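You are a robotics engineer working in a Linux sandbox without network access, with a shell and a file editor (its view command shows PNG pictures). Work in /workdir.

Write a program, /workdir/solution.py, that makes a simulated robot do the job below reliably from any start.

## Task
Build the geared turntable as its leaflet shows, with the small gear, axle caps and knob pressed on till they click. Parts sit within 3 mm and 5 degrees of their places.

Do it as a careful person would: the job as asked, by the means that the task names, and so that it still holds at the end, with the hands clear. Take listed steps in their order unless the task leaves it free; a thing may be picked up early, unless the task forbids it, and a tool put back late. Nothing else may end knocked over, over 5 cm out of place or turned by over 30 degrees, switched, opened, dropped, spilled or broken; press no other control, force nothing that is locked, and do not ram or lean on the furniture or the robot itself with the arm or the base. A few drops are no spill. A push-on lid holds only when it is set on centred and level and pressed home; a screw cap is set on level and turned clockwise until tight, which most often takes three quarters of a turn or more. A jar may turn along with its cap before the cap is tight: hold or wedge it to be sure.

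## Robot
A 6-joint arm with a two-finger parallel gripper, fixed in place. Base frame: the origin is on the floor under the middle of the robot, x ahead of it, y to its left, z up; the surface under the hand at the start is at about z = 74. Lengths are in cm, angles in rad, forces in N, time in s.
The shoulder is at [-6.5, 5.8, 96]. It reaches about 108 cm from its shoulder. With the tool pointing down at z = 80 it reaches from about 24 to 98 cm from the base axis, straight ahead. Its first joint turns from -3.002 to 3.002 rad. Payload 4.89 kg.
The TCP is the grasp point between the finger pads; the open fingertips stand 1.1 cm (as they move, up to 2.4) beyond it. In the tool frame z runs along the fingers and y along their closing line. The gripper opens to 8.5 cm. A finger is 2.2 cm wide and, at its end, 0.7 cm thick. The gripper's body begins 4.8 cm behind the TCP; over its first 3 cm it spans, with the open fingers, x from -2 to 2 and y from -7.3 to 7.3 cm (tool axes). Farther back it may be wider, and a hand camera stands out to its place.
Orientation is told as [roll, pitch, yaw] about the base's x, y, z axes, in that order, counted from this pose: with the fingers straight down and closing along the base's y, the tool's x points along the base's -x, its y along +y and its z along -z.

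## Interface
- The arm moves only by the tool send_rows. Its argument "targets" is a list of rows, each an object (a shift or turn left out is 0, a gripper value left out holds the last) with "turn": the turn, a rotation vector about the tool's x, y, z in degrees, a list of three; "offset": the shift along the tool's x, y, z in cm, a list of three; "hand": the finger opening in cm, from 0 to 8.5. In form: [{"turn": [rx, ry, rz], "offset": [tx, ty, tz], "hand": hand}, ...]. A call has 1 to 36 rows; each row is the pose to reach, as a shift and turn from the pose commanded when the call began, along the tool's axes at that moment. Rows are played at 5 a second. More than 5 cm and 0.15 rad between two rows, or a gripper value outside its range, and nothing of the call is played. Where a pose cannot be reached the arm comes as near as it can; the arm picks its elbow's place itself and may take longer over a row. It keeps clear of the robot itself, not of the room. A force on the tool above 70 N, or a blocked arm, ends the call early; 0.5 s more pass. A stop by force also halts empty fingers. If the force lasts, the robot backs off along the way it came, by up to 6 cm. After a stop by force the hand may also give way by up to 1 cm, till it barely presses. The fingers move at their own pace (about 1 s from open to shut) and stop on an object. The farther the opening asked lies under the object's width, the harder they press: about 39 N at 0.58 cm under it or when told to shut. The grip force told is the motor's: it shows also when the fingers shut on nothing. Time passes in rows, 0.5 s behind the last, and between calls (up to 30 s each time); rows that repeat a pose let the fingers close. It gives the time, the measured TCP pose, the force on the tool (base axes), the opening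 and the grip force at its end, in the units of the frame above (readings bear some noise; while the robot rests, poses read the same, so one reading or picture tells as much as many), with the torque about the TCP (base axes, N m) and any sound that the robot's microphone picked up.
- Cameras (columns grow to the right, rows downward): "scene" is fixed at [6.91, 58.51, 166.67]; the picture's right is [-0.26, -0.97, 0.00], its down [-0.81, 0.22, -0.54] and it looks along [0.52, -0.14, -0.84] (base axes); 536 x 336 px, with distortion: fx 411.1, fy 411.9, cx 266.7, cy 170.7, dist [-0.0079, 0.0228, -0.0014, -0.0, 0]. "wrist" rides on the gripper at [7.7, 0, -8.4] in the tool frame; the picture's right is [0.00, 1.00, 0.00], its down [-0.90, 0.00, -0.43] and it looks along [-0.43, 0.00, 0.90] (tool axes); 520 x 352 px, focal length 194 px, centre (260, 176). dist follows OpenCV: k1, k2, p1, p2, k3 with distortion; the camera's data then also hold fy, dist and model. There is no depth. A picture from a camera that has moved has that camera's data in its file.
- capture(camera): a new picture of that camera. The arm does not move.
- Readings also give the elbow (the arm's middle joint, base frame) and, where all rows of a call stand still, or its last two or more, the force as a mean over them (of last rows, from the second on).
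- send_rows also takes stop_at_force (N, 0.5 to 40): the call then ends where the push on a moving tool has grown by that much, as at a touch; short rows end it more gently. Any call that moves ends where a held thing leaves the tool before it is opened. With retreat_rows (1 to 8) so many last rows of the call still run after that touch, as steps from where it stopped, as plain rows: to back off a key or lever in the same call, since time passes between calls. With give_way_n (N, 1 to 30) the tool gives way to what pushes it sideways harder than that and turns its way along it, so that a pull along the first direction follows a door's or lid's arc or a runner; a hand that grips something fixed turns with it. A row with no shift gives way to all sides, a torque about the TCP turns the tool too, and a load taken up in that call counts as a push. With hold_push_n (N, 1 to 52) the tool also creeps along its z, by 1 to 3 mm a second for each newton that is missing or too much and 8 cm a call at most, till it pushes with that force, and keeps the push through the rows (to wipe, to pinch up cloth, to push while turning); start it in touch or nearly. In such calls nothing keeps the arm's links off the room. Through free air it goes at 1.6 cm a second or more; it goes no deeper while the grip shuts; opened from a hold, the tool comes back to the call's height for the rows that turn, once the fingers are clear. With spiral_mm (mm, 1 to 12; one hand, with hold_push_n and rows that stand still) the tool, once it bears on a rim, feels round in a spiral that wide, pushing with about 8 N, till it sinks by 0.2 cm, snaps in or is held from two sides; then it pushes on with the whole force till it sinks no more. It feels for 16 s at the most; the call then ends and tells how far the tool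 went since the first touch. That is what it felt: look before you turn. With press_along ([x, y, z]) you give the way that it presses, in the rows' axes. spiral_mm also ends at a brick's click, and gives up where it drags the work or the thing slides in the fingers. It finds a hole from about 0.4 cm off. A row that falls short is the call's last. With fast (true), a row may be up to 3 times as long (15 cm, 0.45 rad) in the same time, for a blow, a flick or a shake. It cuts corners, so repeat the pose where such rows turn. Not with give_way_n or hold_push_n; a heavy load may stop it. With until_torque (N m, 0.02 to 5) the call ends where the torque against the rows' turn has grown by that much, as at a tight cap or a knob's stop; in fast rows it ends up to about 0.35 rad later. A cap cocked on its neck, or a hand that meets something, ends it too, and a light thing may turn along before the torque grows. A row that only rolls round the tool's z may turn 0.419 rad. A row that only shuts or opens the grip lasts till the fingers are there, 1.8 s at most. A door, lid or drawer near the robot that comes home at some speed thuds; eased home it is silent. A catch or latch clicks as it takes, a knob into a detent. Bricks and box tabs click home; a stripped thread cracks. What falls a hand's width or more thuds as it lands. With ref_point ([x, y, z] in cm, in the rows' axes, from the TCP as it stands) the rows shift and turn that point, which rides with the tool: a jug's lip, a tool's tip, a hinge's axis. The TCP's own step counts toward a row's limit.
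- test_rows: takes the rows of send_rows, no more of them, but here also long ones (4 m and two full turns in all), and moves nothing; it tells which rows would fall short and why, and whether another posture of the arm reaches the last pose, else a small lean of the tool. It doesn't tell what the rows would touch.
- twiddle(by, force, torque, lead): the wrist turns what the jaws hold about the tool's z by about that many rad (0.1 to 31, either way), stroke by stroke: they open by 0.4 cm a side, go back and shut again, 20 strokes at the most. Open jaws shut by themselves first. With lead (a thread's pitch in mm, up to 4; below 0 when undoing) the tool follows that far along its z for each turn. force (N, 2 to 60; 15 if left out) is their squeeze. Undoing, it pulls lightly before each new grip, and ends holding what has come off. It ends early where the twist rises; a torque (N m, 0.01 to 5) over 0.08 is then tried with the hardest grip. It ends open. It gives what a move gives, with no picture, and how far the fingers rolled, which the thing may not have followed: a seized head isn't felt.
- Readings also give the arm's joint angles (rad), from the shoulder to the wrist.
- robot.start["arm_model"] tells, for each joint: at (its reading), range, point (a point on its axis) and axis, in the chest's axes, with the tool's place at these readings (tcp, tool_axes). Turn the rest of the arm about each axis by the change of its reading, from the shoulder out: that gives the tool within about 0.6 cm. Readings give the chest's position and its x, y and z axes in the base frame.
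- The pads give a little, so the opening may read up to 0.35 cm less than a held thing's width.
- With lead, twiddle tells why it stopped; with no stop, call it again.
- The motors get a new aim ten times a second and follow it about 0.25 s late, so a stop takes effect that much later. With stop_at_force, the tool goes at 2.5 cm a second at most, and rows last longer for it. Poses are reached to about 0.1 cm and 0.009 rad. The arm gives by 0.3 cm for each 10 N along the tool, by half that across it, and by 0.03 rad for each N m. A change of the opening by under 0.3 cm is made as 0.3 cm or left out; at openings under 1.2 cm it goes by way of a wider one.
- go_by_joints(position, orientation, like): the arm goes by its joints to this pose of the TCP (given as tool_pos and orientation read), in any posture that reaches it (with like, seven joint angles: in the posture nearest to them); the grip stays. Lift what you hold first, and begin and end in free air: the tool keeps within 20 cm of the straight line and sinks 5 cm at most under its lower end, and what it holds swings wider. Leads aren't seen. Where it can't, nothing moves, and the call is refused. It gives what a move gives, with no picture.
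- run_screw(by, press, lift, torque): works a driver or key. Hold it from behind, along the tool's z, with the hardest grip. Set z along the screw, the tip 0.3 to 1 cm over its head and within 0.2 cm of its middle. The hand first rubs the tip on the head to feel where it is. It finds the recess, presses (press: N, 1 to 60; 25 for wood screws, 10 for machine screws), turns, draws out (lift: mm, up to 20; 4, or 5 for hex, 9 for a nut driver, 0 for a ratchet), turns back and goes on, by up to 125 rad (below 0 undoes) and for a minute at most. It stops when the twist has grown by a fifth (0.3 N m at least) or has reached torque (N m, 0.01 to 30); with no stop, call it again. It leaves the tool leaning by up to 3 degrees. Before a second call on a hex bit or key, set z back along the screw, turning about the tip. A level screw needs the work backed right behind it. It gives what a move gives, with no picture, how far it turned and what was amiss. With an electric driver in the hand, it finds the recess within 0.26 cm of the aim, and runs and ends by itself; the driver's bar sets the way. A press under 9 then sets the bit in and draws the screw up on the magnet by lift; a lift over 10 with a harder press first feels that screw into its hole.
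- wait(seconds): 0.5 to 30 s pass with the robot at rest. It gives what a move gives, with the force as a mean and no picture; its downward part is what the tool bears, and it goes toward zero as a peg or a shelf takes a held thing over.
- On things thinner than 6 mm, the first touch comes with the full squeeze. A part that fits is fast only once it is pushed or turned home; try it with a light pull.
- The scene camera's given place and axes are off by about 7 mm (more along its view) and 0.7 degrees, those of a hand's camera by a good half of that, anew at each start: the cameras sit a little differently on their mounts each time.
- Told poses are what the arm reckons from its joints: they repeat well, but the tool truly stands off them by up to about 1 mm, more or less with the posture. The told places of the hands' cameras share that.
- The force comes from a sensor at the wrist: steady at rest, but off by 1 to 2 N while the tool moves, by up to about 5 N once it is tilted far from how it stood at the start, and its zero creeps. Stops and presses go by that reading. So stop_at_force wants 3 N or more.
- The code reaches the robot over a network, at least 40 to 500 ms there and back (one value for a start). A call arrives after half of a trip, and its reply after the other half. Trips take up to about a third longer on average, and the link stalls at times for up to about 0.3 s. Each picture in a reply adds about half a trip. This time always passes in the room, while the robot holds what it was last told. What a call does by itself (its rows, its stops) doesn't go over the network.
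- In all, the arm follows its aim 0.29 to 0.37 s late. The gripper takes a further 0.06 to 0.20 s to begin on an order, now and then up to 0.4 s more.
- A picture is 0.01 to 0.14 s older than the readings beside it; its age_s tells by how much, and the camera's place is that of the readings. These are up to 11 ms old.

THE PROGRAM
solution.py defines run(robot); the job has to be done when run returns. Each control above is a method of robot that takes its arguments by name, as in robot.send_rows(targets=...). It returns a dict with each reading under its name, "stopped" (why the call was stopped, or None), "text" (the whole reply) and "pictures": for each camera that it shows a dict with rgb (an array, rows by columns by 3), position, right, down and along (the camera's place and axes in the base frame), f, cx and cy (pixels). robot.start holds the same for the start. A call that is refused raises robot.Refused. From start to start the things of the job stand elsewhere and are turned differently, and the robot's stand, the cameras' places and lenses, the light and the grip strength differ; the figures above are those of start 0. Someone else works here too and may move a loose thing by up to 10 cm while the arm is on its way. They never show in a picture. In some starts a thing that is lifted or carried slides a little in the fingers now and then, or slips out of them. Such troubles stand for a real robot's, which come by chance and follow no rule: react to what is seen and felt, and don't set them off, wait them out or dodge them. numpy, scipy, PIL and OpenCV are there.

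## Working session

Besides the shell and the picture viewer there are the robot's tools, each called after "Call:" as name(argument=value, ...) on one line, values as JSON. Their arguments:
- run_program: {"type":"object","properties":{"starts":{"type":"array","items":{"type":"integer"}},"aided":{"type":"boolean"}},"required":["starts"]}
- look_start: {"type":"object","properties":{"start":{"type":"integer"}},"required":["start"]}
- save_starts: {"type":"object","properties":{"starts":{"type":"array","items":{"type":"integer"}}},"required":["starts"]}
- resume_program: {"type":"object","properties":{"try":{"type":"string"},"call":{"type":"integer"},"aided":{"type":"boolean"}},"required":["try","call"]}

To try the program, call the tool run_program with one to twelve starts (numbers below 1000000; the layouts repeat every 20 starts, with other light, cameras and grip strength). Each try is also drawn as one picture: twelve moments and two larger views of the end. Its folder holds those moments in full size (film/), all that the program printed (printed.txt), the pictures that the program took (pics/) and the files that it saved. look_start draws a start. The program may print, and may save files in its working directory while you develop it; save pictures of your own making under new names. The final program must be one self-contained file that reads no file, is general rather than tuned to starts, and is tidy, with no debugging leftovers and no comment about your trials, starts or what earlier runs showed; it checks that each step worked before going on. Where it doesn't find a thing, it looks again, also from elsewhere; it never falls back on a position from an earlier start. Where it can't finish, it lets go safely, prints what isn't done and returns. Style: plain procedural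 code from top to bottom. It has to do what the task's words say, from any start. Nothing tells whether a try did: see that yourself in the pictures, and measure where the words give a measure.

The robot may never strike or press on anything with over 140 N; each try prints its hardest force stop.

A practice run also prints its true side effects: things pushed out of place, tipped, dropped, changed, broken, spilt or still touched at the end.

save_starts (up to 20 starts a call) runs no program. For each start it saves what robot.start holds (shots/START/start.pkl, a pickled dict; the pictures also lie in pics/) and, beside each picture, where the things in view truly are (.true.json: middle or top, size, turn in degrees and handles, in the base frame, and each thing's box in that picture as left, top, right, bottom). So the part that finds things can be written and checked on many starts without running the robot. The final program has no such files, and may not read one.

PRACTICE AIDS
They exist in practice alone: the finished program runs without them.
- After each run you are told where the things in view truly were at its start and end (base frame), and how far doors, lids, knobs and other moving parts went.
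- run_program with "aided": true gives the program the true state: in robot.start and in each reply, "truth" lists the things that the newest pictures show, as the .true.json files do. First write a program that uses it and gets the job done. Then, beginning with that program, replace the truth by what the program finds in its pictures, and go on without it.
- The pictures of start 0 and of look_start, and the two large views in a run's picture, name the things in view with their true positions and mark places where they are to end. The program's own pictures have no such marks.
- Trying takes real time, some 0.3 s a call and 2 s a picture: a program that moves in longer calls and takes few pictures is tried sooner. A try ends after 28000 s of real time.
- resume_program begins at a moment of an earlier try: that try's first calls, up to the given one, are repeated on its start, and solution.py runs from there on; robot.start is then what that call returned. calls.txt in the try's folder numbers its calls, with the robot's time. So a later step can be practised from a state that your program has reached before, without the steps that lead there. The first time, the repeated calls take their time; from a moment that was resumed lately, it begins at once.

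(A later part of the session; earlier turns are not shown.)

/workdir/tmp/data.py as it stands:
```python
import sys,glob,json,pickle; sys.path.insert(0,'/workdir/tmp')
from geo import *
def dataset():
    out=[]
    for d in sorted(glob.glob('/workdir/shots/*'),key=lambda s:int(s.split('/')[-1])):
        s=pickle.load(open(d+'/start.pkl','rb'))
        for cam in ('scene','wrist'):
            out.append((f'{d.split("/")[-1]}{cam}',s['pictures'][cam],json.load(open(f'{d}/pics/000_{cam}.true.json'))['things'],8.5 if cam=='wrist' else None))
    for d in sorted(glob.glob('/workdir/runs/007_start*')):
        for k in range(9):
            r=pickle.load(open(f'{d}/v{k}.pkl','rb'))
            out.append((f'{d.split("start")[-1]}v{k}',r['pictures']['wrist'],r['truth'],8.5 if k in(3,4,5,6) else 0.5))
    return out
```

```bash
mkdir -p /workdir/src; cd /workdir; cat > src/0_head.py <<'E'
"""Build the geared turntable in the order of its leaflet.

Knob and battery, small gear, three bearings, three planet gears, three axle caps, ring gear,
platter, rocket. Lengths are in cm, angles in rad, forces in N.
"""
from types import SimpleNamespace

import cv2
import numpy as np
from scipy.optimize import least_squares
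from scipy.spatial.transform import Rotation

# ---------------------------------------------------------------------------------------------
# The kit. Places on the base count from the middle of its printed circle, x toward the battery.
# ---------------------------------------------------------------------------------------------
TABLE = 74.0
DECK = TABLE + 3.6
BASE_CORNERS = np.array([[-8.0, -8.0], [15.0, -8.0], [15.0, 8.0], [-8.0, 8.0]])
BAY = np.array([11.8, 3.4])
KNOB_SHAFT = np.array([11.8, -4.6])
AXLE_ANGLES = np.radians([0, 120, 240])
AXLES = 3.75 * np.stack([np.cos(AXLE_ANGLES), np.sin(AXLE_ANGLES)], 1)
SUN_TEETH, PLANET_TEETH, RING_TEETH = 12, 18, 48

# Outer radius and height of each kind of part.
SIZE = {'knob': (1.2, 1.8), 'battery': (2.1, 4.0), 'sun': (1.7, 2.1), 'bearing': (1.1, 0.7),
        'planet': (2.45, 1.1), 'cap': (0.8, 1.0), 'ring': (7.2, 3.0), 'platter': (7.5, 2.6),
        'rocket': (1.5, 8.5)}

# ---------------------------------------------------------------------------------------------
# The hand.
# ---------------------------------------------------------------------------------------------
OPEN = 8.5
CAMERA = np.array([7.7, 0.0, -8.4])
TOOL_DOWN = np.diag([-1.0, 1.0, -1.0])


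def tip_length(opening):
    """How far the fingertips stand beyond the TCP."""
    return float(np.interp(opening, [0, 2, 3, 4, 5, 6, 7, 8.5],
                           [2.43, 2.43, 2.38, 2.28, 2.11, 1.92, 1.65, 1.1]))


def wrap(angle, period=2 * np.pi):
    return (angle + period / 2) % period - period / 2


def heading(angle):
    return np.array([np.cos(angle), np.sin(angle)])


def turned(points, yaw):
    """Points (2-D or 3-D) turned about the vertical."""
    out = np.array(points, float)
    c, s = np.cos(yaw), np.sin(yaw)
    out[..., :2] = out[..., :2] @ np.array([[c, s], [-s, c]])
    return out


E
cat > src/1_vision.py <<'E'
# ---------------------------------------------------------------------------------------------
# Cameras.
# ---------------------------------------------------------------------------------------------
def make_view(picture, mount=np.zeros(6), opening=None, z_shift=0.0):
    """A picture as a pinhole view; a wrist picture comes with the opening of the fingers."""
    u, _, v = np.linalg.svd(np.stack([picture['right'], picture['down'], picture['along']], 1))
    focal = np.array([picture['f'], picture.get('fy', picture['f'])])
    centre = np.array([picture['cx'], picture['cy']]) - 0.5
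    rgb = np.asarray(picture['rgb'], np.float32)
    if picture.get('dist') is not None:
        lens = np.array([[focal[0], 0, centre[0]], [0, focal[1], centre[1]], [0, 0, 1]])
        rgb = cv2.undistort(rgb, lens, np.array(picture['dist'], float))
    view = SimpleNamespace(rgb=rgb, focal=focal, centre=centre, told_axes=u @ v,
                           told_origin=np.array(picture['position']) - [0, 0, z_shift],
                           free=np.ones(rgb.shape[:2], np.uint8))
    mount_camera(view, mount)
    if opening is not None:
        mask_hand(view, mount, opening)
    return view


def mount_camera(view, mount):
    """Correct the told camera pose by a shift and a turn in the camera's own axes."""
    view.origin = view.told_origin + view.told_axes @ mount[:3]
    view.axes = view.told_axes @ Rotation.from_rotvec(mount[3:6]).as_matrix()


def mask_hand(view, mount, opening):
    """Mark the pixels that the gripper covers."""
    in_tool = SimpleNamespace(focal=view.focal, centre=view.centre, told_origin=CAMERA,
                              told_axes=np.array([[0, -0.903, -0.43], [1, 0, 0], [0, -0.43, 0.903]]))
    mount_camera(in_tool, mount)
    gap, tip = opening / 2, tip_length(opening)
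    sections = [[(1.15, gap, gap + 0.9, tip + 0.1), (1.15, gap, gap + 1.6, tip - 1.9),
                 (1.15, gap, gap + 1.6, tip - 4.0)],
                [(1.9, gap + 0.3, gap + 3.2, tip - 4.0), (2.0, 0.6, 7.3, -7.5)],
                [(2.2, 0.0, 4.0, -5.4), (3.8, 0.0, 4.0, -8.0)]]
    for side in (-1, 1):
        for solid in sections:
            corners = [(x, side * y, z) for half, near, far, z in solid
                       for x in (-half, half) for y in (near, far)]
            paint(view.free, project(in_tool, np.array(corners)), 0)


def paint(image, pixels, value):
    """Fill the convex hull of some pixels."""
    hull = cv2.convexHull(np.round(np.clip(pixels, -5000, 5000)).astype(np.int32))
    cv2.fillConvexPoly(image, hull, value)


def project(view, points):
    local = (points - view.origin) @ view.axes
    return local[..., :2] / np.maximum(local[..., 2:], 0.5) * view.focal + view.centre


def sample(image, pixels, how=cv2.INTER_LINEAR):
    """Values of an image at an array of pixels; zero outside it."""
    flat = pixels.reshape(-1, pixels.shape[-2], 2).astype(np.float32)
    values = cv2.remap(image, flat, None, how)
    return values.reshape(pixels.shape[:-1] + image.shape[2:])


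def in_sight(view, points):
    inner = cv2.erode(view.free, np.ones((3, 3), np.uint8), borderValue=0)
    return sample(inner, project(view, np.atleast_2d(points)), cv2.INTER_NEAREST) > 0


# ---------------------------------------------------------------------------------------------
# Shapes: edge points with their outward normals, and a mix of colours ("ink") that is stronger
# on the inner side of each edge.
# ---------------------------------------------------------------------------------------------
LIGHT = np.array([1, 1, 1]) / 3
DARK = -LIGHT
ORANGE = np.array([1.0, -0.5, -0.15])
YELLOW = np.array([0.5, 0.5, -0.75])
RED = np.array([0.8, -0.8, 0.0])
GREEN = np.array([-0.6, 1.0, -0.2])
BLUE = np.array([-0.5, 0.0, 0.7])
NOT_WOOD = np.array([-0.7, 0.0, 0.45])


def outline(points, normals, z, ink, side=0):
    """Edge points; side 1 keeps those that face the camera, -1 those that face away."""
    count = len(points)
    return np.column_stack([points, np.full(count, z), normals, np.tile(ink, (count, 1)),
                            np.full(count, side)])


def circle(radius, z, ink, count=36, side=0):
    normals = heading(np.arange(count) * 2 * np.pi / count).T
    return outline(radius * normals, normals, z, ink, side)


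def polygon(corners, z, ink, spacing, side=0):
    pieces = []
    for a, b in zip(corners, np.roll(corners, -1, 0)):
        length = np.linalg.norm(b - a)
        steps = np.arange(spacing, length - spacing / 2, spacing)[:, None] / length
        normal = np.array([b[1] - a[1], a[0] - b[0]]) / length
        pieces.append(outline(a + steps * (b - a), np.tile(normal, (len(steps), 1)), z, ink, side))
    return np.vstack(pieces)


def square(width):
    return np.array([[-1, -1], [1, -1], [1, 1], [-1, 1]]) * width / 2


def toothed(teeth, root, tip, z, ink):
    """The top edge of a spur gear that has a tooth on its x axis."""
    gap = heading(np.pi / teeth)
    points, normals = [(tip - 0.02, 0), root * gap], [(1, 0), gap]
    for depth, half, slope in ((0.12, 0.125, 0.45), (0.24, 0.17, 0.25), (0.36, 0.19, 0.05)):
        for sign in (-1, 1):
            points.append((tip - depth, sign * half))
            normals.append((np.sin(slope), sign * np.cos(slope)))
    angles = np.arange(teeth) * 2 * np.pi / teeth
    return np.vstack([outline(turned(points, a), turned(normals, a), z, ink) for a in angles])


def shape(outlines, period=None, hub=None):
    """period: the turn after which it looks the same; hub: radius and height of a boss on it."""
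    return SimpleNamespace(edges=np.vstack(outlines), period=period, hub=hub)


BASE_RIM = [polygon(BASE_CORNERS, 0, NOT_WOOD, 0.5, side=-1),
            polygon(BASE_CORNERS, TABLE - DECK, DARK, 1.0, side=1)]
SHAPES = {
    'base': shape(BASE_RIM + [circle(7.5, 0, LIGHT, 90), circle(7.15, 0, DARK, 90)], 2 * np.pi),
    'covered base': shape(BASE_RIM, 2 * np.pi),
    'knob': shape([circle(1.19, 1.74, DARK, side=-1), circle(1.02, 1.8, LIGHT),
                   circle(1.19, 0.03, DARK, side=1)]),
    'battery': shape([polygon(square(3.0), 4.0, GREEN, 0.3, side=-1),
                      polygon(square(2.4), 4.0, -GREEN, 0.2),
                      polygon(square(3.0), 0.0, GREEN, 0.3, side=1)], np.pi / 2),
    'sun': shape([toothed(SUN_TEETH, 1.17, 1.7, 1.15, YELLOW), circle(0.9, 2.1, YELLOW, 48)],
                 2 * np.pi / SUN_TEETH, hub=(0.95, 2.1)),
    'bearing': shape([circle(0.87, 0.7, DARK), circle(0.6, 0.7, LIGHT, 28),
                      circle(0.4, 0.7, DARK, 16)]),
    'planet': shape([toothed(PLANET_TEETH, 1.93, 2.45, 1.1, ORANGE), circle(0.45, 1.1, -ORANGE, 24)],
                    2 * np.pi / PLANET_TEETH),
    'cap': shape([circle(0.79, 0.96, RED, side=-1), circle(0.79, 0.02, RED, side=1)]),
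    'ring': shape([circle(7.2, 2.92, BLUE, 120, side=-1), circle(7.2, 0.03, BLUE, 120, side=1),
                   circle(6.45, 2.95, -BLUE, 120, side=-1)]),
    'platter': shape([circle(7.07, 1.1, DARK, 120), circle(2.63, 1.1, LIGHT, 48)], hub=(2.25, 2.6)),
    'rocket': shape([circle(1.5, 0.03, DARK, 48, side=1), circle(1.06, 6.3, RED, 48, side=1),
                     circle(0.93, 6.8, RED, 24, side=-1)]),
}


def posed_edges(view, model, pose):
    """The edges of a shape at pose (x, y, z, yaw) that the view shows, with normals in pixels."""
    local = turned(model.edges[:, :3], pose[3])
    normals = turned(model.edges[:, 3:5], pose[3])
    points = local + pose[:3]
    to_camera = view.origin - points
    facing = np.sum(normals * to_camera[:, :2], 1)
    keep = (model.edges[:, 8] * facing >= 0) & in_sight(view, points)
    if model.hub:
        rise = (model.hub[1] - local[:, 2]) / to_camera[:, 2]
        for share in (0.3, 0.65, 1.0):
            passing = local[:, :2] + (share * rise)[:, None] * to_camera[:, :2]
            keep &= (rise <= 0) | (np.linalg.norm(passing, axis=1) > model.hub[0])
    tangents = np.column_stack([-normals[:, 1], normals[:, 0], np.zeros(len(normals))])
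    along = project(view, points + 0.01 * tangents) - project(view, points)
    along /= np.linalg.norm(along, axis=1, keepdims=True) + 1e-9
    across = np.column_stack([-along[:, 1], along[:, 0]])
    return SimpleNamespace(local=model.edges[keep, :3], points=points[keep], across=across[keep],
                           ink=model.edges[keep, 5:8].astype(np.float32))


def contrast(view, pixels, edges, half=0.8, how=cv2.INTER_LINEAR):
    step = half * edges.across
    change = sample(view.rgb, pixels - step, how) - sample(view.rgb, pixels + step, how)
    return np.sum(change * edges.ink, -1)


def trace_edges(view, model, pose):
    """Find each edge of a posed shape in the picture, within two pixels."""
    edges = posed_edges(view, model, pose)
    edges.found, edges.clear = project(view, edges.points), np.zeros(len(edges.points), bool)
    if len(edges.points):
        steps = np.arange(-2, 2.01, 0.125)
        pixels = edges.found + steps[:, None, None] * edges.across
        profile = contrast(view, pixels, edges, 0.7, cv2.INTER_CUBIC)
        peak = profile.argmax(0)
        edges.found = edges.found + steps[peak, None] * edges.across
        edges.clear = (peak > 0) & (peak < len(steps) - 1) & (profile.max(0) > 4)
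    return edges


def misfit(view, edges, pose):
    """Distances in pixels between the posed edges and where they were found."""
    pixels = project(view, turned(edges.local, pose[3]) + pose[:3])
    return np.sum((pixels - edges.found) * edges.across, 1)


def fit_shape(view, name, guess, reach=0.5, swing=np.pi, free_z=False):
    """Fit a shape near the pose guess; gives the pose and the share of its edges that agree."""
    model, guess = SHAPES[name], np.array(guess, float)
    pixel = np.linalg.norm(guess[:3] - view.origin) / view.focal[0]
    step = max(0.8 * pixel, reach / 20)
    ticks = step * np.arange(-np.ceil(reach / step), np.ceil(reach / step) + 1)
    shifts = np.array([(x, y, 0) for x in ticks for y in ticks])
    turns = [0.0]
    if model.period:
        span = min(swing, model.period / 2)
        radius = np.linalg.norm(model.edges[:, :2], axis=1).max()
        turns = np.linspace(-span, span, 2 * int(span * radius / step / 1.5) + 1)
    best, pose = -np.inf, guess
    for turn in turns:
        edges = posed_edges(view, model, guess + [0, 0, 0, turn])
        if len(edges.points) < 0.15 * len(model.edges):
            continue
        pixels = project(view, edges.points + shifts[:, None])
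        scores = np.tanh(contrast(view, pixels, edges, max(0.8, 0.6 * step / pixel)) / 25).mean(1)
        if scores.max() > best:
            best, pose = scores.max(), guess + np.append(shifts[scores.argmax()], turn)
    free = np.array([1, 1, free_z, model.period is not None], float)
    quality = 0.0
    for _ in range(3):
        edges = trace_edges(view, model, pose)
        if edges.clear.sum() < 0.1 * len(model.edges):
            return pose, 0.0

        def residuals(x):
            gaps = misfit(view, edges, pose + x[:4] * free) + x[4]
            return np.concatenate([gaps[edges.clear], 0.01 * x[:4], [1.5 * x[4]]])

        x = least_squares(residuals, np.zeros(5), loss='cauchy', f_scale=0.3).x
        pose = pose + x[:4] * free
        quality = np.mean(edges.clear & (np.abs(misfit(view, edges, pose) + x[4]) < 0.55))
    return pose, float(quality)


def ring_phase(view, pose):
    """The direction of one of the ring's teeth."""
    angles = np.arange(RING_TEETH * 12) * 2 * np.pi / (RING_TEETH * 12)
    radii = np.array([5.95, 6.05, 6.15])
    flat = pose[:2] + radii[:, None, None] * heading(angles).T
    points = np.dstack([flat, np.full(flat.shape[:2], pose[2] + 1.15)])
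    blue = (sample(view.rgb, project(view, points), cv2.INTER_CUBIC) @ BLUE).mean(0)
    waves = ((blue - np.convolve(np.tile(blue, 3), np.ones(12) / 12, 'same')[len(blue):-len(blue)])
             * np.exp(1j * RING_TEETH * angles)).reshape(RING_TEETH, 12).sum(1)
    shown = in_sight(view, points[1]).reshape(RING_TEETH, 12).all(1)
    shown &= np.roll(shown, 1) & np.roll(shown, -1)
    total = np.sum((waves / (np.abs(waves) + 10))[shown])
    return float(np.angle(total) / RING_TEETH)


def calibrate_mount(views, poses):
    """The wrist camera's mounting error, from views of the base; also the worst view's misfit."""
    x = np.concatenate([np.zeros(6), poses[-1][[0, 1, 3]], [0.0]])
    for _ in range(2):
        traces = [trace_edges(v, SHAPES['base'], p) for v, p in zip(views, poses)]

        def gaps(x):
            for view in views:
                mount_camera(view, x[:6])
            pose = np.array([x[6], x[7], DECK, x[8]])
            return [(misfit(v, e, pose) + x[9])[e.clear] for v, e in zip(views, traces)]

        x = least_squares(lambda x: np.concatenate(gaps(x)), x, loss='soft_l1', f_scale=0.3).x
        worst = max(np.median(np.abs(g)) for g in gaps(x))
        poses = [np.array([x[6], x[7], DECK, x[8]])] * len(views)
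        if worst > 1.0:
            break
    return x[:6], poses[0], worst


# ---------------------------------------------------------------------------------------------
# Finding things anywhere in a picture, by their colours against the wood.
# ---------------------------------------------------------------------------------------------
CELL = 0.25
# For each kind: (colour, inner radius, outer radius, height, share of that annulus that has it).
PATTERNS = {
    'ring': [('blue', 6.4, 7.2, 2.4, 0.7), ('not blue', 0, 4.5, 1.0, 0.9), ('wood', 8.5, 10, 1.5, 0.4)],
    'platter': [('dark', 4.0, 6.7, 1.1, 0.8), ('pale', 1.6, 2.3, 2.2, 0.6), ('wood', 8, 9.5, 0.8, 0.5)],
    'rocket': [('red', 0, 0.7, 7.1, 0.8), ('plain', 0, 0.8, 4.6, 0.7), ('dark', 0, 1.4, 0.4, 0.35),
               ('wood', 2.6, 3.6, 0.5, 0.45)],
    'battery': [('green', 0, 1.9, 2.6, 0.4), ('not wood', 0, 1.5, 2.2, 0.9), ('wood', 3.4, 4.4, 2.0, 0.45)],
    'planet': [('red', 0.7, 2.0, 0.9, 0.85), ('wood', 3.0, 4.0, 0.6, 0.55)],
    'sun': [('yellow', 0, 1.5, 1.0, 0.7), ('wood', 2.4, 3.4, 1.0, 0.55)],
    'cap': [('red', 0, 0.7, 0.5, 0.8), ('wood', 1.5, 2.3, 0.5, 0.65)],
    'metal': [('grey', 0, 1.0, 0.7, 0.75), ('wood', 2.0, 2.8, 0.7, 0.7)],
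}


def colour_maps(view):
    """Sort the pixels by their colour relative to the wood around them."""
    logs = np.log(view.rgb.clip(0, 255) + 6)
    tone = np.dstack([logs[..., 0] - logs[..., 1], logs[..., 1] - logs[..., 2], logs[..., 1]])
    a, b, light = tone.transpose(2, 0, 1)
    wood = (a > 0.0) & (a < 0.32) & (b > 0.13) & (b < 0.6) & (light > 4.3) & (view.free > 0)
    usual = np.median(tone[wood], 0) if wood.sum() > 500 else np.array([0.11, 0.22, 5.1])
    local = usual
    for _ in range(3):
        a, b, light = (tone - local).transpose(2, 0, 1)
        wood = (np.abs(a) < 0.09) & (b > -0.09) & (b < 0.2) & (light > -0.75) & (view.free > 0)
        weight = cv2.blur(wood.astype(np.float32), (41, 41))[..., None]
        local = (cv2.blur(tone * wood[..., None], (41, 41)) + 0.02 * usual) / (weight + 0.02)
    a, b, light = (tone - usual).transpose(2, 0, 1)
    maps = {'red': a > 0.24, 'yellow': (b > 0.3) & (np.abs(a) < 0.24) & (light > -1.2),
            'green': (a < -0.3) & (b > -0.1), 'blue': (b < -0.48) & (a < -0.1)}
    plain = ~(maps['red'] | maps['yellow'] | maps['green'] | maps['blue'])
    maps.update({'wood': wood, 'not wood': ~wood, 'not blue': ~maps['blue'], 'plain': plain,
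                 'grey': plain & ~wood, 'dark': (light < -0.45) & ~wood & ~maps['blue'],
                 'pale': plain & (light > -0.4)})
    return {name: (mask & (view.free > 0)).astype(np.float32) for name, mask in maps.items()}


def table_grid(view, cell):
    """Points of the table plane within the arm's range, around where the camera looks."""
    height = view.origin[2] - TABLE
    middle = view.origin[:2] + view.axes[:2, 2] * height / max(-view.axes[2, 2], 0.3)
    low = np.maximum(middle - 1.8 * height, [-40, -112])
    high = np.minimum(middle + 1.8 * height, [112, 112])
    x, y = np.meshgrid(np.arange(low[0], high[0], cell), np.arange(low[1], high[1], cell))
    return np.dstack([x, y, np.full(x.shape, TABLE)])


def cylinder_points(xy, radius, bottom, top):
    rim = xy + radius * heading(np.linspace(0, 2 * np.pi, 24)).T
    return np.vstack([np.column_stack([rim, np.full(24, z)]) for z in (bottom, top)])


def base_points(base, margin=0.0):
    corners = BASE_CORNERS + margin * np.sign(BASE_CORNERS)
    corners = turned(corners, base[3]) + base[:2]
    return np.vstack([np.column_stack([corners, np.full(4, z)]) for z in (TABLE, DECK)])


def find_base(view, name='base'):
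    """Search the whole picture for the base; gives its pose and the quality of the fit."""
    cell = 0.5
    grid = table_grid(view, cell) + [0, 0, 2.5]
    pixels = project(view, grid)
    maps = colour_maps(view)
    solid = sample(maps['not wood'] - maps['wood'], pixels)
    ticks = np.arange(-17, 17.1, cell)
    around = np.dstack(np.meshgrid(ticks, ticks))
    angles = np.arange(0, np.pi, np.pi / 24)
    scores = []
    for angle in angles:
        outside = (np.abs(turned(around, -angle)) - [11.5, 8]).max(2)
        inner, border = outside < 0, (outside > 1) & (outside < 3)
        scores.append(cv2.filter2D(solid, -1, inner / inner.sum() - border / border.sum()))
    score, which = np.max(scores, 0), np.argmax(scores, 0)
    best = (None, 0.0)
    for _ in range(3):
        peak = np.unravel_index(score.argmax(), score.shape)
        if score[peak] < 0.8 or best[1] > 0.7:
            break
        for yaw in angles[which[peak]] + np.array([0, np.pi]):
            pose = np.array([*(grid[peak][:2] - 3.5 * heading(yaw)), DECK, yaw])
            pose, _ = fit_shape(view, name, pose, reach=2.5, swing=0.15)
            best = max(best, fit_shape(view, name, pose, swing=0.02), key=lambda fit: fit[1])
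        score[np.linalg.norm(grid - grid[peak], axis=2) < 6] = 0
    return best


def find_things(view, base):
    """Loose parts on the table as (kind, xy, score); 'metal' is a bearing or the knob."""
    maps = colour_maps(view)
    unexplained = view.free.astype(np.float32)
    if base is not None:
        paint(unexplained, project(view, base_points(base, 0.3)), 0)
    grid = table_grid(view, CELL)
    to_camera = view.origin - grid
    usable = np.linalg.norm(to_camera[..., :2], axis=2) < 1.9 * to_camera[..., 2]
    found = []
    for kind, pattern in PATTERNS.items():
        score, total = np.where(usable, 2.0, 0.0), 0.0
        for colour, inner, outer, z, share in pattern:
            ticks = CELL * np.arange(-int(outer / CELL), int(outer / CELL) + 1)
            radius = np.hypot(*np.meshgrid(ticks, ticks))
            kernel = ((radius >= inner) & (radius <= outer)).astype(np.float32)
            kernel /= kernel.sum()
            pixels = project(view, grid + [0, 0, z])
            shown = cv2.filter2D(sample(unexplained, pixels), -1, kernel)
            has = cv2.filter2D(sample(maps[colour] * unexplained, pixels), -1, kernel)
            has /= np.maximum(shown, 0.6 if colour == 'wood' or outer > 3 else 0.85)
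            score, total = np.minimum(score, has / share), total + has
        total = np.where(score > 0.85, total, 0)
        for _ in range(8):
            peak = np.unravel_index(total.argmax(), total.shape)
            if total[peak] <= 0:
                break
            radius, height = SIZE.get(kind, SIZE['knob'])
            distance = np.linalg.norm(grid - grid[peak], axis=2)
            xy = grid[(distance < radius) & (total > 0.97 * total[peak])].mean(0)[:2]
            found.append((kind, xy, float(score[peak])))
            total[distance < 2 * radius] = 0
            paint(unexplained, project(view, cylinder_points(xy, radius + 0.2, TABLE, TABLE + height)), 0)
    return found


E
cat > mk.sh <<'E'
#!/bin/bash
cd /workdir; cat src/[0-9]_*.py > solution.py
E
chmod +x mk.sh; ./mk.sh
cat > tmp/t_find.py <<'E'
import sys,time; sys.path.insert(0,'/workdir')
from data import *
import solution as s
K={'planet gear':'planet','axle cap':'cap','small gear':'sun','platter':'platter','model rocket':'rocket','speed knob':'metal','axle bearing':'metal','battery':'battery','ring gear':'ring'}
from collections import Counter
tp=Counter();fp=Counter();fn=Counter();err={}; tb=tf=0
pat=sys.argv[1] if len(sys.argv)>1 else ''
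for name,p,T,w in dataset():
    if pat not in name: continue
    v=s.make_view(p,opening=w)
    t0=time.time(); base,q=s.find_base(v); tb+=time.time()-t0
    b=[t for t in T if t['name']=='turntable base']; msg=''
    if b:
        y=np.radians(b[0]['yaw']); tb_=np.r_[np.array(b[0]['centre'][:2])-3.5*s.heading(y),s.DECK,y]
        if base is None or q<0.55 or np.linalg.norm(base[:2]-tb_[:2])>3 or abs(s.wrap(base[3]-y))>0.1:
            if s.in_sight(v,s.base_points(tb_)).sum()>=6 or q>0.5: msg+=f' BASE q={q:.2f} {None if base is None else (base-tb_).round(1)}'
            base=tb_
    else: base=None
    t0=time.time(); F=s.find_things(v,base); tf+=time.time()-t0
    used=set()
    for k,xy,sc in F:
        d=[(np.linalg.norm(xy-t['centre'][:2]),i) for i,t in enumerate(T) if K.get(t['name'])==k]
        if d and min(d)[0]<(3.5 if w is None else 2): used.add(min(d)[1]); tp[k]+=1; err.setdefault((k,w is None),[]).append(min(d)[0])
        else: fp[k]+=1; msg+=f' FP:{k}{s.project(v,np.r_[xy,74.5]).round().astype(int)}{sc:.2f}'
    for i,t in enumerate(T):
        if t['name'] in K and i not in used and s.in_sight(v,s.cylinder_points(np.array(t['centre'][:2]),t['size'][0]/2+.5,74,t['foot_top_z'][1])).all() and np.linalg.norm(v.origin[:2]-t['centre'][:2])<1.6*(v.origin[2]-74):
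            fn[K[t['name']]]+=1; msg+=f' miss:{K[t["name"]]}{s.project(v,np.array(t["centre"])).round().astype(int)}'
    if msg: print(name,msg)
print('tp',dict(tp),'\nfp',dict(fp),'\nfn',dict(fn),tb,tf); print({k:round(float(np.percentile(e,90)),2) for k,e in err.items()})
E
python3 tmp/t_find.py v 2>&1 | tail -50 | cut -c1-200
```

```text
13v7  FP:metal[386 160]1.10 FP:metal[266 290]0.87 FP:metal[266 281]0.85 FP:metal[266 296]0.85
13v8  FP:cap[167 231]1.03 FP:cap[158 238]1.02 FP:cap[159 233]0.85 FP:metal[420  31]0.94 FP:metal[267 303]0.90 FP:metal[266 281]0.90 FP:metal[266 292]0.88 FP:metal[268 310]0.86 FP:metal[114 237]0.86 FP
17v0  FP:rocket[439 135]1.16 FP:cap[513 138]0.87 FP:metal[  7 123]1.33 FP:metal[138 230]1.29 FP:metal[506 131]1.20 FP:metal[193   5]1.12 FP:metal[ 14 168]1.13 miss:cap[470 146]
17v1  FP:metal[135 120]1.06 FP:metal[ 49 238]0.91 FP:metal[106  62]0.90 FP:metal[ 20 222]0.85
17v2  FP:metal[429 280]1.06 FP:metal[117 197]0.89 FP:metal[422 279]1.02 FP:metal[186 223]0.85 FP:metal[195 207]0.85 FP:metal[256 289]0.86
17v3  FP:metal[203 269]0.92 FP:metal[ 56 250]0.86
17v4  BASE q=0.36 [-0.1 -0.1  0.   6.3] FP:metal[503 228]0.86 FP:metal[369  35]0.85
17v5  BASE q=0.51 [-0.2  0.4  0.   6.3] FP:rocket[403 194]0.90 miss:metal[422 211] miss:metal[400 190]
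17v6  FP:metal[449 201]0.93
17v7  FP:rocket[191 205]1.07 FP:rocket[132 210]1.20 FP:metal[381 132]1.05 FP:metal[  4 227]0.92 FP:metal[  7 235]0.90 FP:metal[369 243]0.96 FP:metal[251 293]0.88 FP:metal[  4 218]0.87 miss:metal[195 2
17v8  FP:metal[402  27]0.92 FP:metal[514 160]0.91 FP:metal[376   8]0.89 FP:metal[456  94]0.91 FP:metal[177 224]0.87 FP:metal[252 277]0.94
2v0  FP:cap[338   5]1.24 FP:cap[348   3]1.10 FP:metal[242 190]0.86 FP:metal[260 197]0.87
2v1  FP:metal[20 29]0.86 FP:metal[225 210]0.99 FP:metal[503  47]0.86 FP:metal[37 81]0.86 FP:metal[222 220]0.89 FP:metal[ 7 86]0.86
2v2  FP:metal[160 237]1.27 FP:metal[116 266]1.20 FP:metal[228 206]1.19 FP:metal[ 57 186]0.88 FP:metal[110 271]1.04 FP:metal[259 197]0.91 FP:metal[222 219]0.91
2v3  BASE q=0.45 [-0.   0.5  0.   6.3] FP:metal[281 311]1.14 FP:metal[200 310]1.10 FP:metal[217 311]0.97 FP:metal[339 278]1.04 FP:metal[409  24]0.86 FP:metal[342 290]0.85
2v4  BASE q=0.53 [-0.7 -0.2  0.   6.3] FP:metal[201 310]1.14 FP:metal[261 311]1.02 FP:metal[220 311]1.02
2v5  BASE q=0.48 [ 0.  -0.7  0.   6.3] FP:cap[512  46]1.17 FP:metal[266 283]1.14 FP:metal[324 215]1.08 FP:metal[217 311]0.99 FP:metal[282 312]0.87 FP:metal[338 276]1.05
2v6  BASE q=0.49 [ 0.6 -0.   0.   6.3] FP:rocket[ 71 239]1.25 FP:metal[201 310]1.12 FP:metal[219 311]0.98 FP:metal[337 274]1.05 FP:metal[256 312]0.93 FP:metal[331 260]0.99 FP:metal[343 286]0.87
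2v7  FP:rocket[162 161]0.91 FP:cap[144 192]1.10 FP:cap[135 191]1.11 FP:cap[151 186]1.07 FP:metal[448 199]1.12 FP:metal[211   8]1.02 FP:metal[ 8 60]1.01 FP:metal[173   9]1.00 FP:metal[227 207]1.16 miss
2v8  FP:metal[227 206]1.18 FP:metal[491 122]0.88 FP:metal[259 196]0.96 FP:metal[222 218]0.89 FP:metal[22 92]0.86
3v0  FP:battery[ 95 153]1.11 FP:metal[515 226]0.89 FP:metal[175 227]0.87 FP:metal[516 218]0.93 miss:battery[ 80 158]
3v1  FP:cap[333  10]1.07 FP:cap[347   9]1.04 FP:metal[ 52 126]0.91 FP:metal[80 34]0.88 FP:metal[502 107]0.88 FP:metal[252 281]1.03 FP:metal[88 77]0.88 FP:metal[251 289]0.89 FP:metal[253 275]0.86
3v2  FP:cap[178   6]1.24 FP:cap[189   2]0.91 FP:metal[130 253]1.04 FP:metal[ 99 185]0.88 FP:metal[190 224]0.96 FP:metal[166 214]0.86 FP:metal[251 294]0.91
3v3  BASE q=0.28 [-4.6 -5.5  0.   3.1] FP:battery[470 255]0.98 FP:cap[  3 130]1.12 FP:metal[318 312]0.91 FP:metal[213 312]0.90 FP:metal[175 291]0.87 FP:metal[350 304]0.95 FP:metal[ 66 246]0.86 FP:meta
3v4  BASE q=0.26 [-0.3  0.2  0.   6.3] FP:metal[214 311]0.90 FP:metal[176 291]0.91
3v5  FP:cap[345 288]0.98 FP:metal[318 312]0.91 FP:metal[213 312]0.90 FP:metal[175 291]0.87 FP:metal[350 305]0.90 FP:metal[229 298]0.87 FP:metal[304 298]0.86
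3v6  FP:rocket[107 212]1.04 FP:cap[127 219]0.87 FP:metal[317 311]0.90 FP:metal[214 312]0.89 FP:metal[434  17]0.87 FP:metal[175 291]0.89 FP:metal[350 304]0.96 FP:metal[477 264]0.86 FP:metal[230 298]0.8
3v7  FP:metal[475 164]1.06 FP:metal[380 189]0.89 FP:metal[252 285]0.99 FP:metal[267 292]0.86 FP:metal[252 278]0.90 FP:metal[251 292]0.88 FP:metal[356 210]0.87
3v8  FP:metal[452 109]0.89 FP:metal[496   8]0.91 FP:metal[251 293]0.91 FP:metal[252 285]0.96 FP:metal[429  18]0.86 FP:metal[252 277]0.94
4v0  FP:rocket[347 180]0.89 FP:cap[365 210]1.02 FP:cap[372 206]1.02 FP:cap[261 195]0.89 FP:cap[358 209]0.96 FP:metal[170 231]1.16 FP:metal[513 218]0.88 miss:planet[366 201] miss:cap[346 176]
4v1  FP:cap[342   6]1.21 FP:cap[450   7]1.11 FP:cap[437   7]1.10 FP:cap[331   5]1.07 FP:metal[37 26]0.96 FP:metal[ 82 271]1.06 FP:metal[ 91 283]1.02 FP:metal[284 194]0.85
4v2  FP:cap[176   4]1.25 FP:metal[119 236]1.22 FP:metal[157 235]1.13 FP:metal[127 215]0.92 FP:metal[406 246]0.94 FP:metal[148 245]0.87 FP:metal[142 250]1.00
4v4  FP:rocket[412  99]1.12 FP:metal[ 40 258]0.95 miss:metal[406 106]
4v5  FP:rocket[448 206]0.95 FP:rocket[293 255]0.94 FP:cap[280 296]1.14 FP:cap[281 307]1.07 FP:cap[278 301]0.95 FP:metal[ 10 209]0.86 miss:cap[300 258]
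4v6  FP:rocket[142 189]0.90 FP:cap[107  19]1.08 FP:cap[75 16]1.05 FP:metal[171 299]0.98 miss:metal[136 193]
4v7  FP:rocket[185 148]1.13 FP:cap[163 177]1.12 FP:cap[177 175]1.11 FP:cap[170 178]1.00 FP:cap[198 222]0.86 FP:metal[374 248]1.19 FP:metal[379 226]0.92 FP:metal[418 212]0.85 miss:metal[185 143] miss:p
4v8  FP:cap[334 218]0.97 FP:metal[340 223]1.14 FP:metal[418 202]0.88 FP:metal[346 229]0.93 FP:metal[42 41]0.85
7v0  FP:rocket[443  89]1.25 miss:planet[487  92] miss:cap[445  89]
7v1  FP:cap[263   8]1.13 FP:cap[275   8]1.10 FP:metal[ 42 257]1.06 FP:metal[345 227]0.90 FP:metal[511  66]0.86 FP:metal[269 309]0.94 FP:metal[41 22]0.86 FP:metal[47 71]0.87
7v2  FP:metal[158 231]0.94 FP:metal[140 250]0.91 FP:metal[268 297]0.90 FP:metal[ 95 279]0.87 FP:metal[ 52 174]0.86 FP:metal[268 305]0.91
7v3  BASE q=0.40 [-0.4 -0.3  0.   6.3] FP:metal[506 164]0.91 FP:metal[350 304]0.88 FP:metal[501  67]0.92
7v4  BASE q=0.42 [ 0.  -0.3  0.   6.3] FP:cap[361   5]1.25 FP:metal[238 310]0.87 FP:metal[350 304]0.92 FP:metal[342 283]0.86 FP:metal[311 311]0.85
7v5  BASE q=0.53 [0.1 0.1 0.  6.3] FP:cap[513 167]0.86 FP:metal[501 154]1.24 FP:metal[175 311]0.93 FP:metal[350 303]0.91 FP:metal[ 13 172]0.86 FP:metal[342 282]0.90 FP:metal[20 75]0.86
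7v6  BASE q=0.41 [-0.3  0.1  0.   6.3] FP:metal[218 306]1.28 FP:metal[350 304]0.89 FP:metal[343 285]0.85
7v7  FP:cap[148 247]1.02 FP:metal[441 204]0.92 FP:metal[ 7 30]0.93 FP:metal[14 12]0.91 FP:metal[372 223]0.87 FP:metal[267 277]0.96
7v8  FP:metal[479   6]1.07 FP:metal[268 304]0.97 FP:metal[267 287]1.05 FP:metal[268 297]0.99 FP:metal[477 136]0.88 FP:metal[267 277]0.97
tp {'ring': 18, 'platter': 30, 'rocket': 22, 'planet': 71, 'sun': 35, 'cap': 74, 'metal': 123, 'battery': 31} 
fp {'metal': 307, 'cap': 48, 'rocket': 17, 'battery': 4} 
fn {'cap': 7, 'metal': 8, 'planet': 4, 'battery': 1} 214.44628882408142 30.73429846763611
{('ring', False): 1.01, ('platter', False): 1.11, ('rocket', False): 1.27, ('planet', False): 1.18, ('sun', False): 1.01, ('cap', False): 0.85, ('metal', False): 1.06, ('battery', False): 1.64}
```

```bash
cd /workdir; ls; cat mk.sh; wc -l src/*.py
```

```text
mk.sh
pics
runs
shots
solution.py
src
start0
tmp
#!/bin/bash
cd /workdir; cat src/[0-9]_*.py > solution.py
   59 src/0_head.py
  396 src/1_vision.py
  455 total
```

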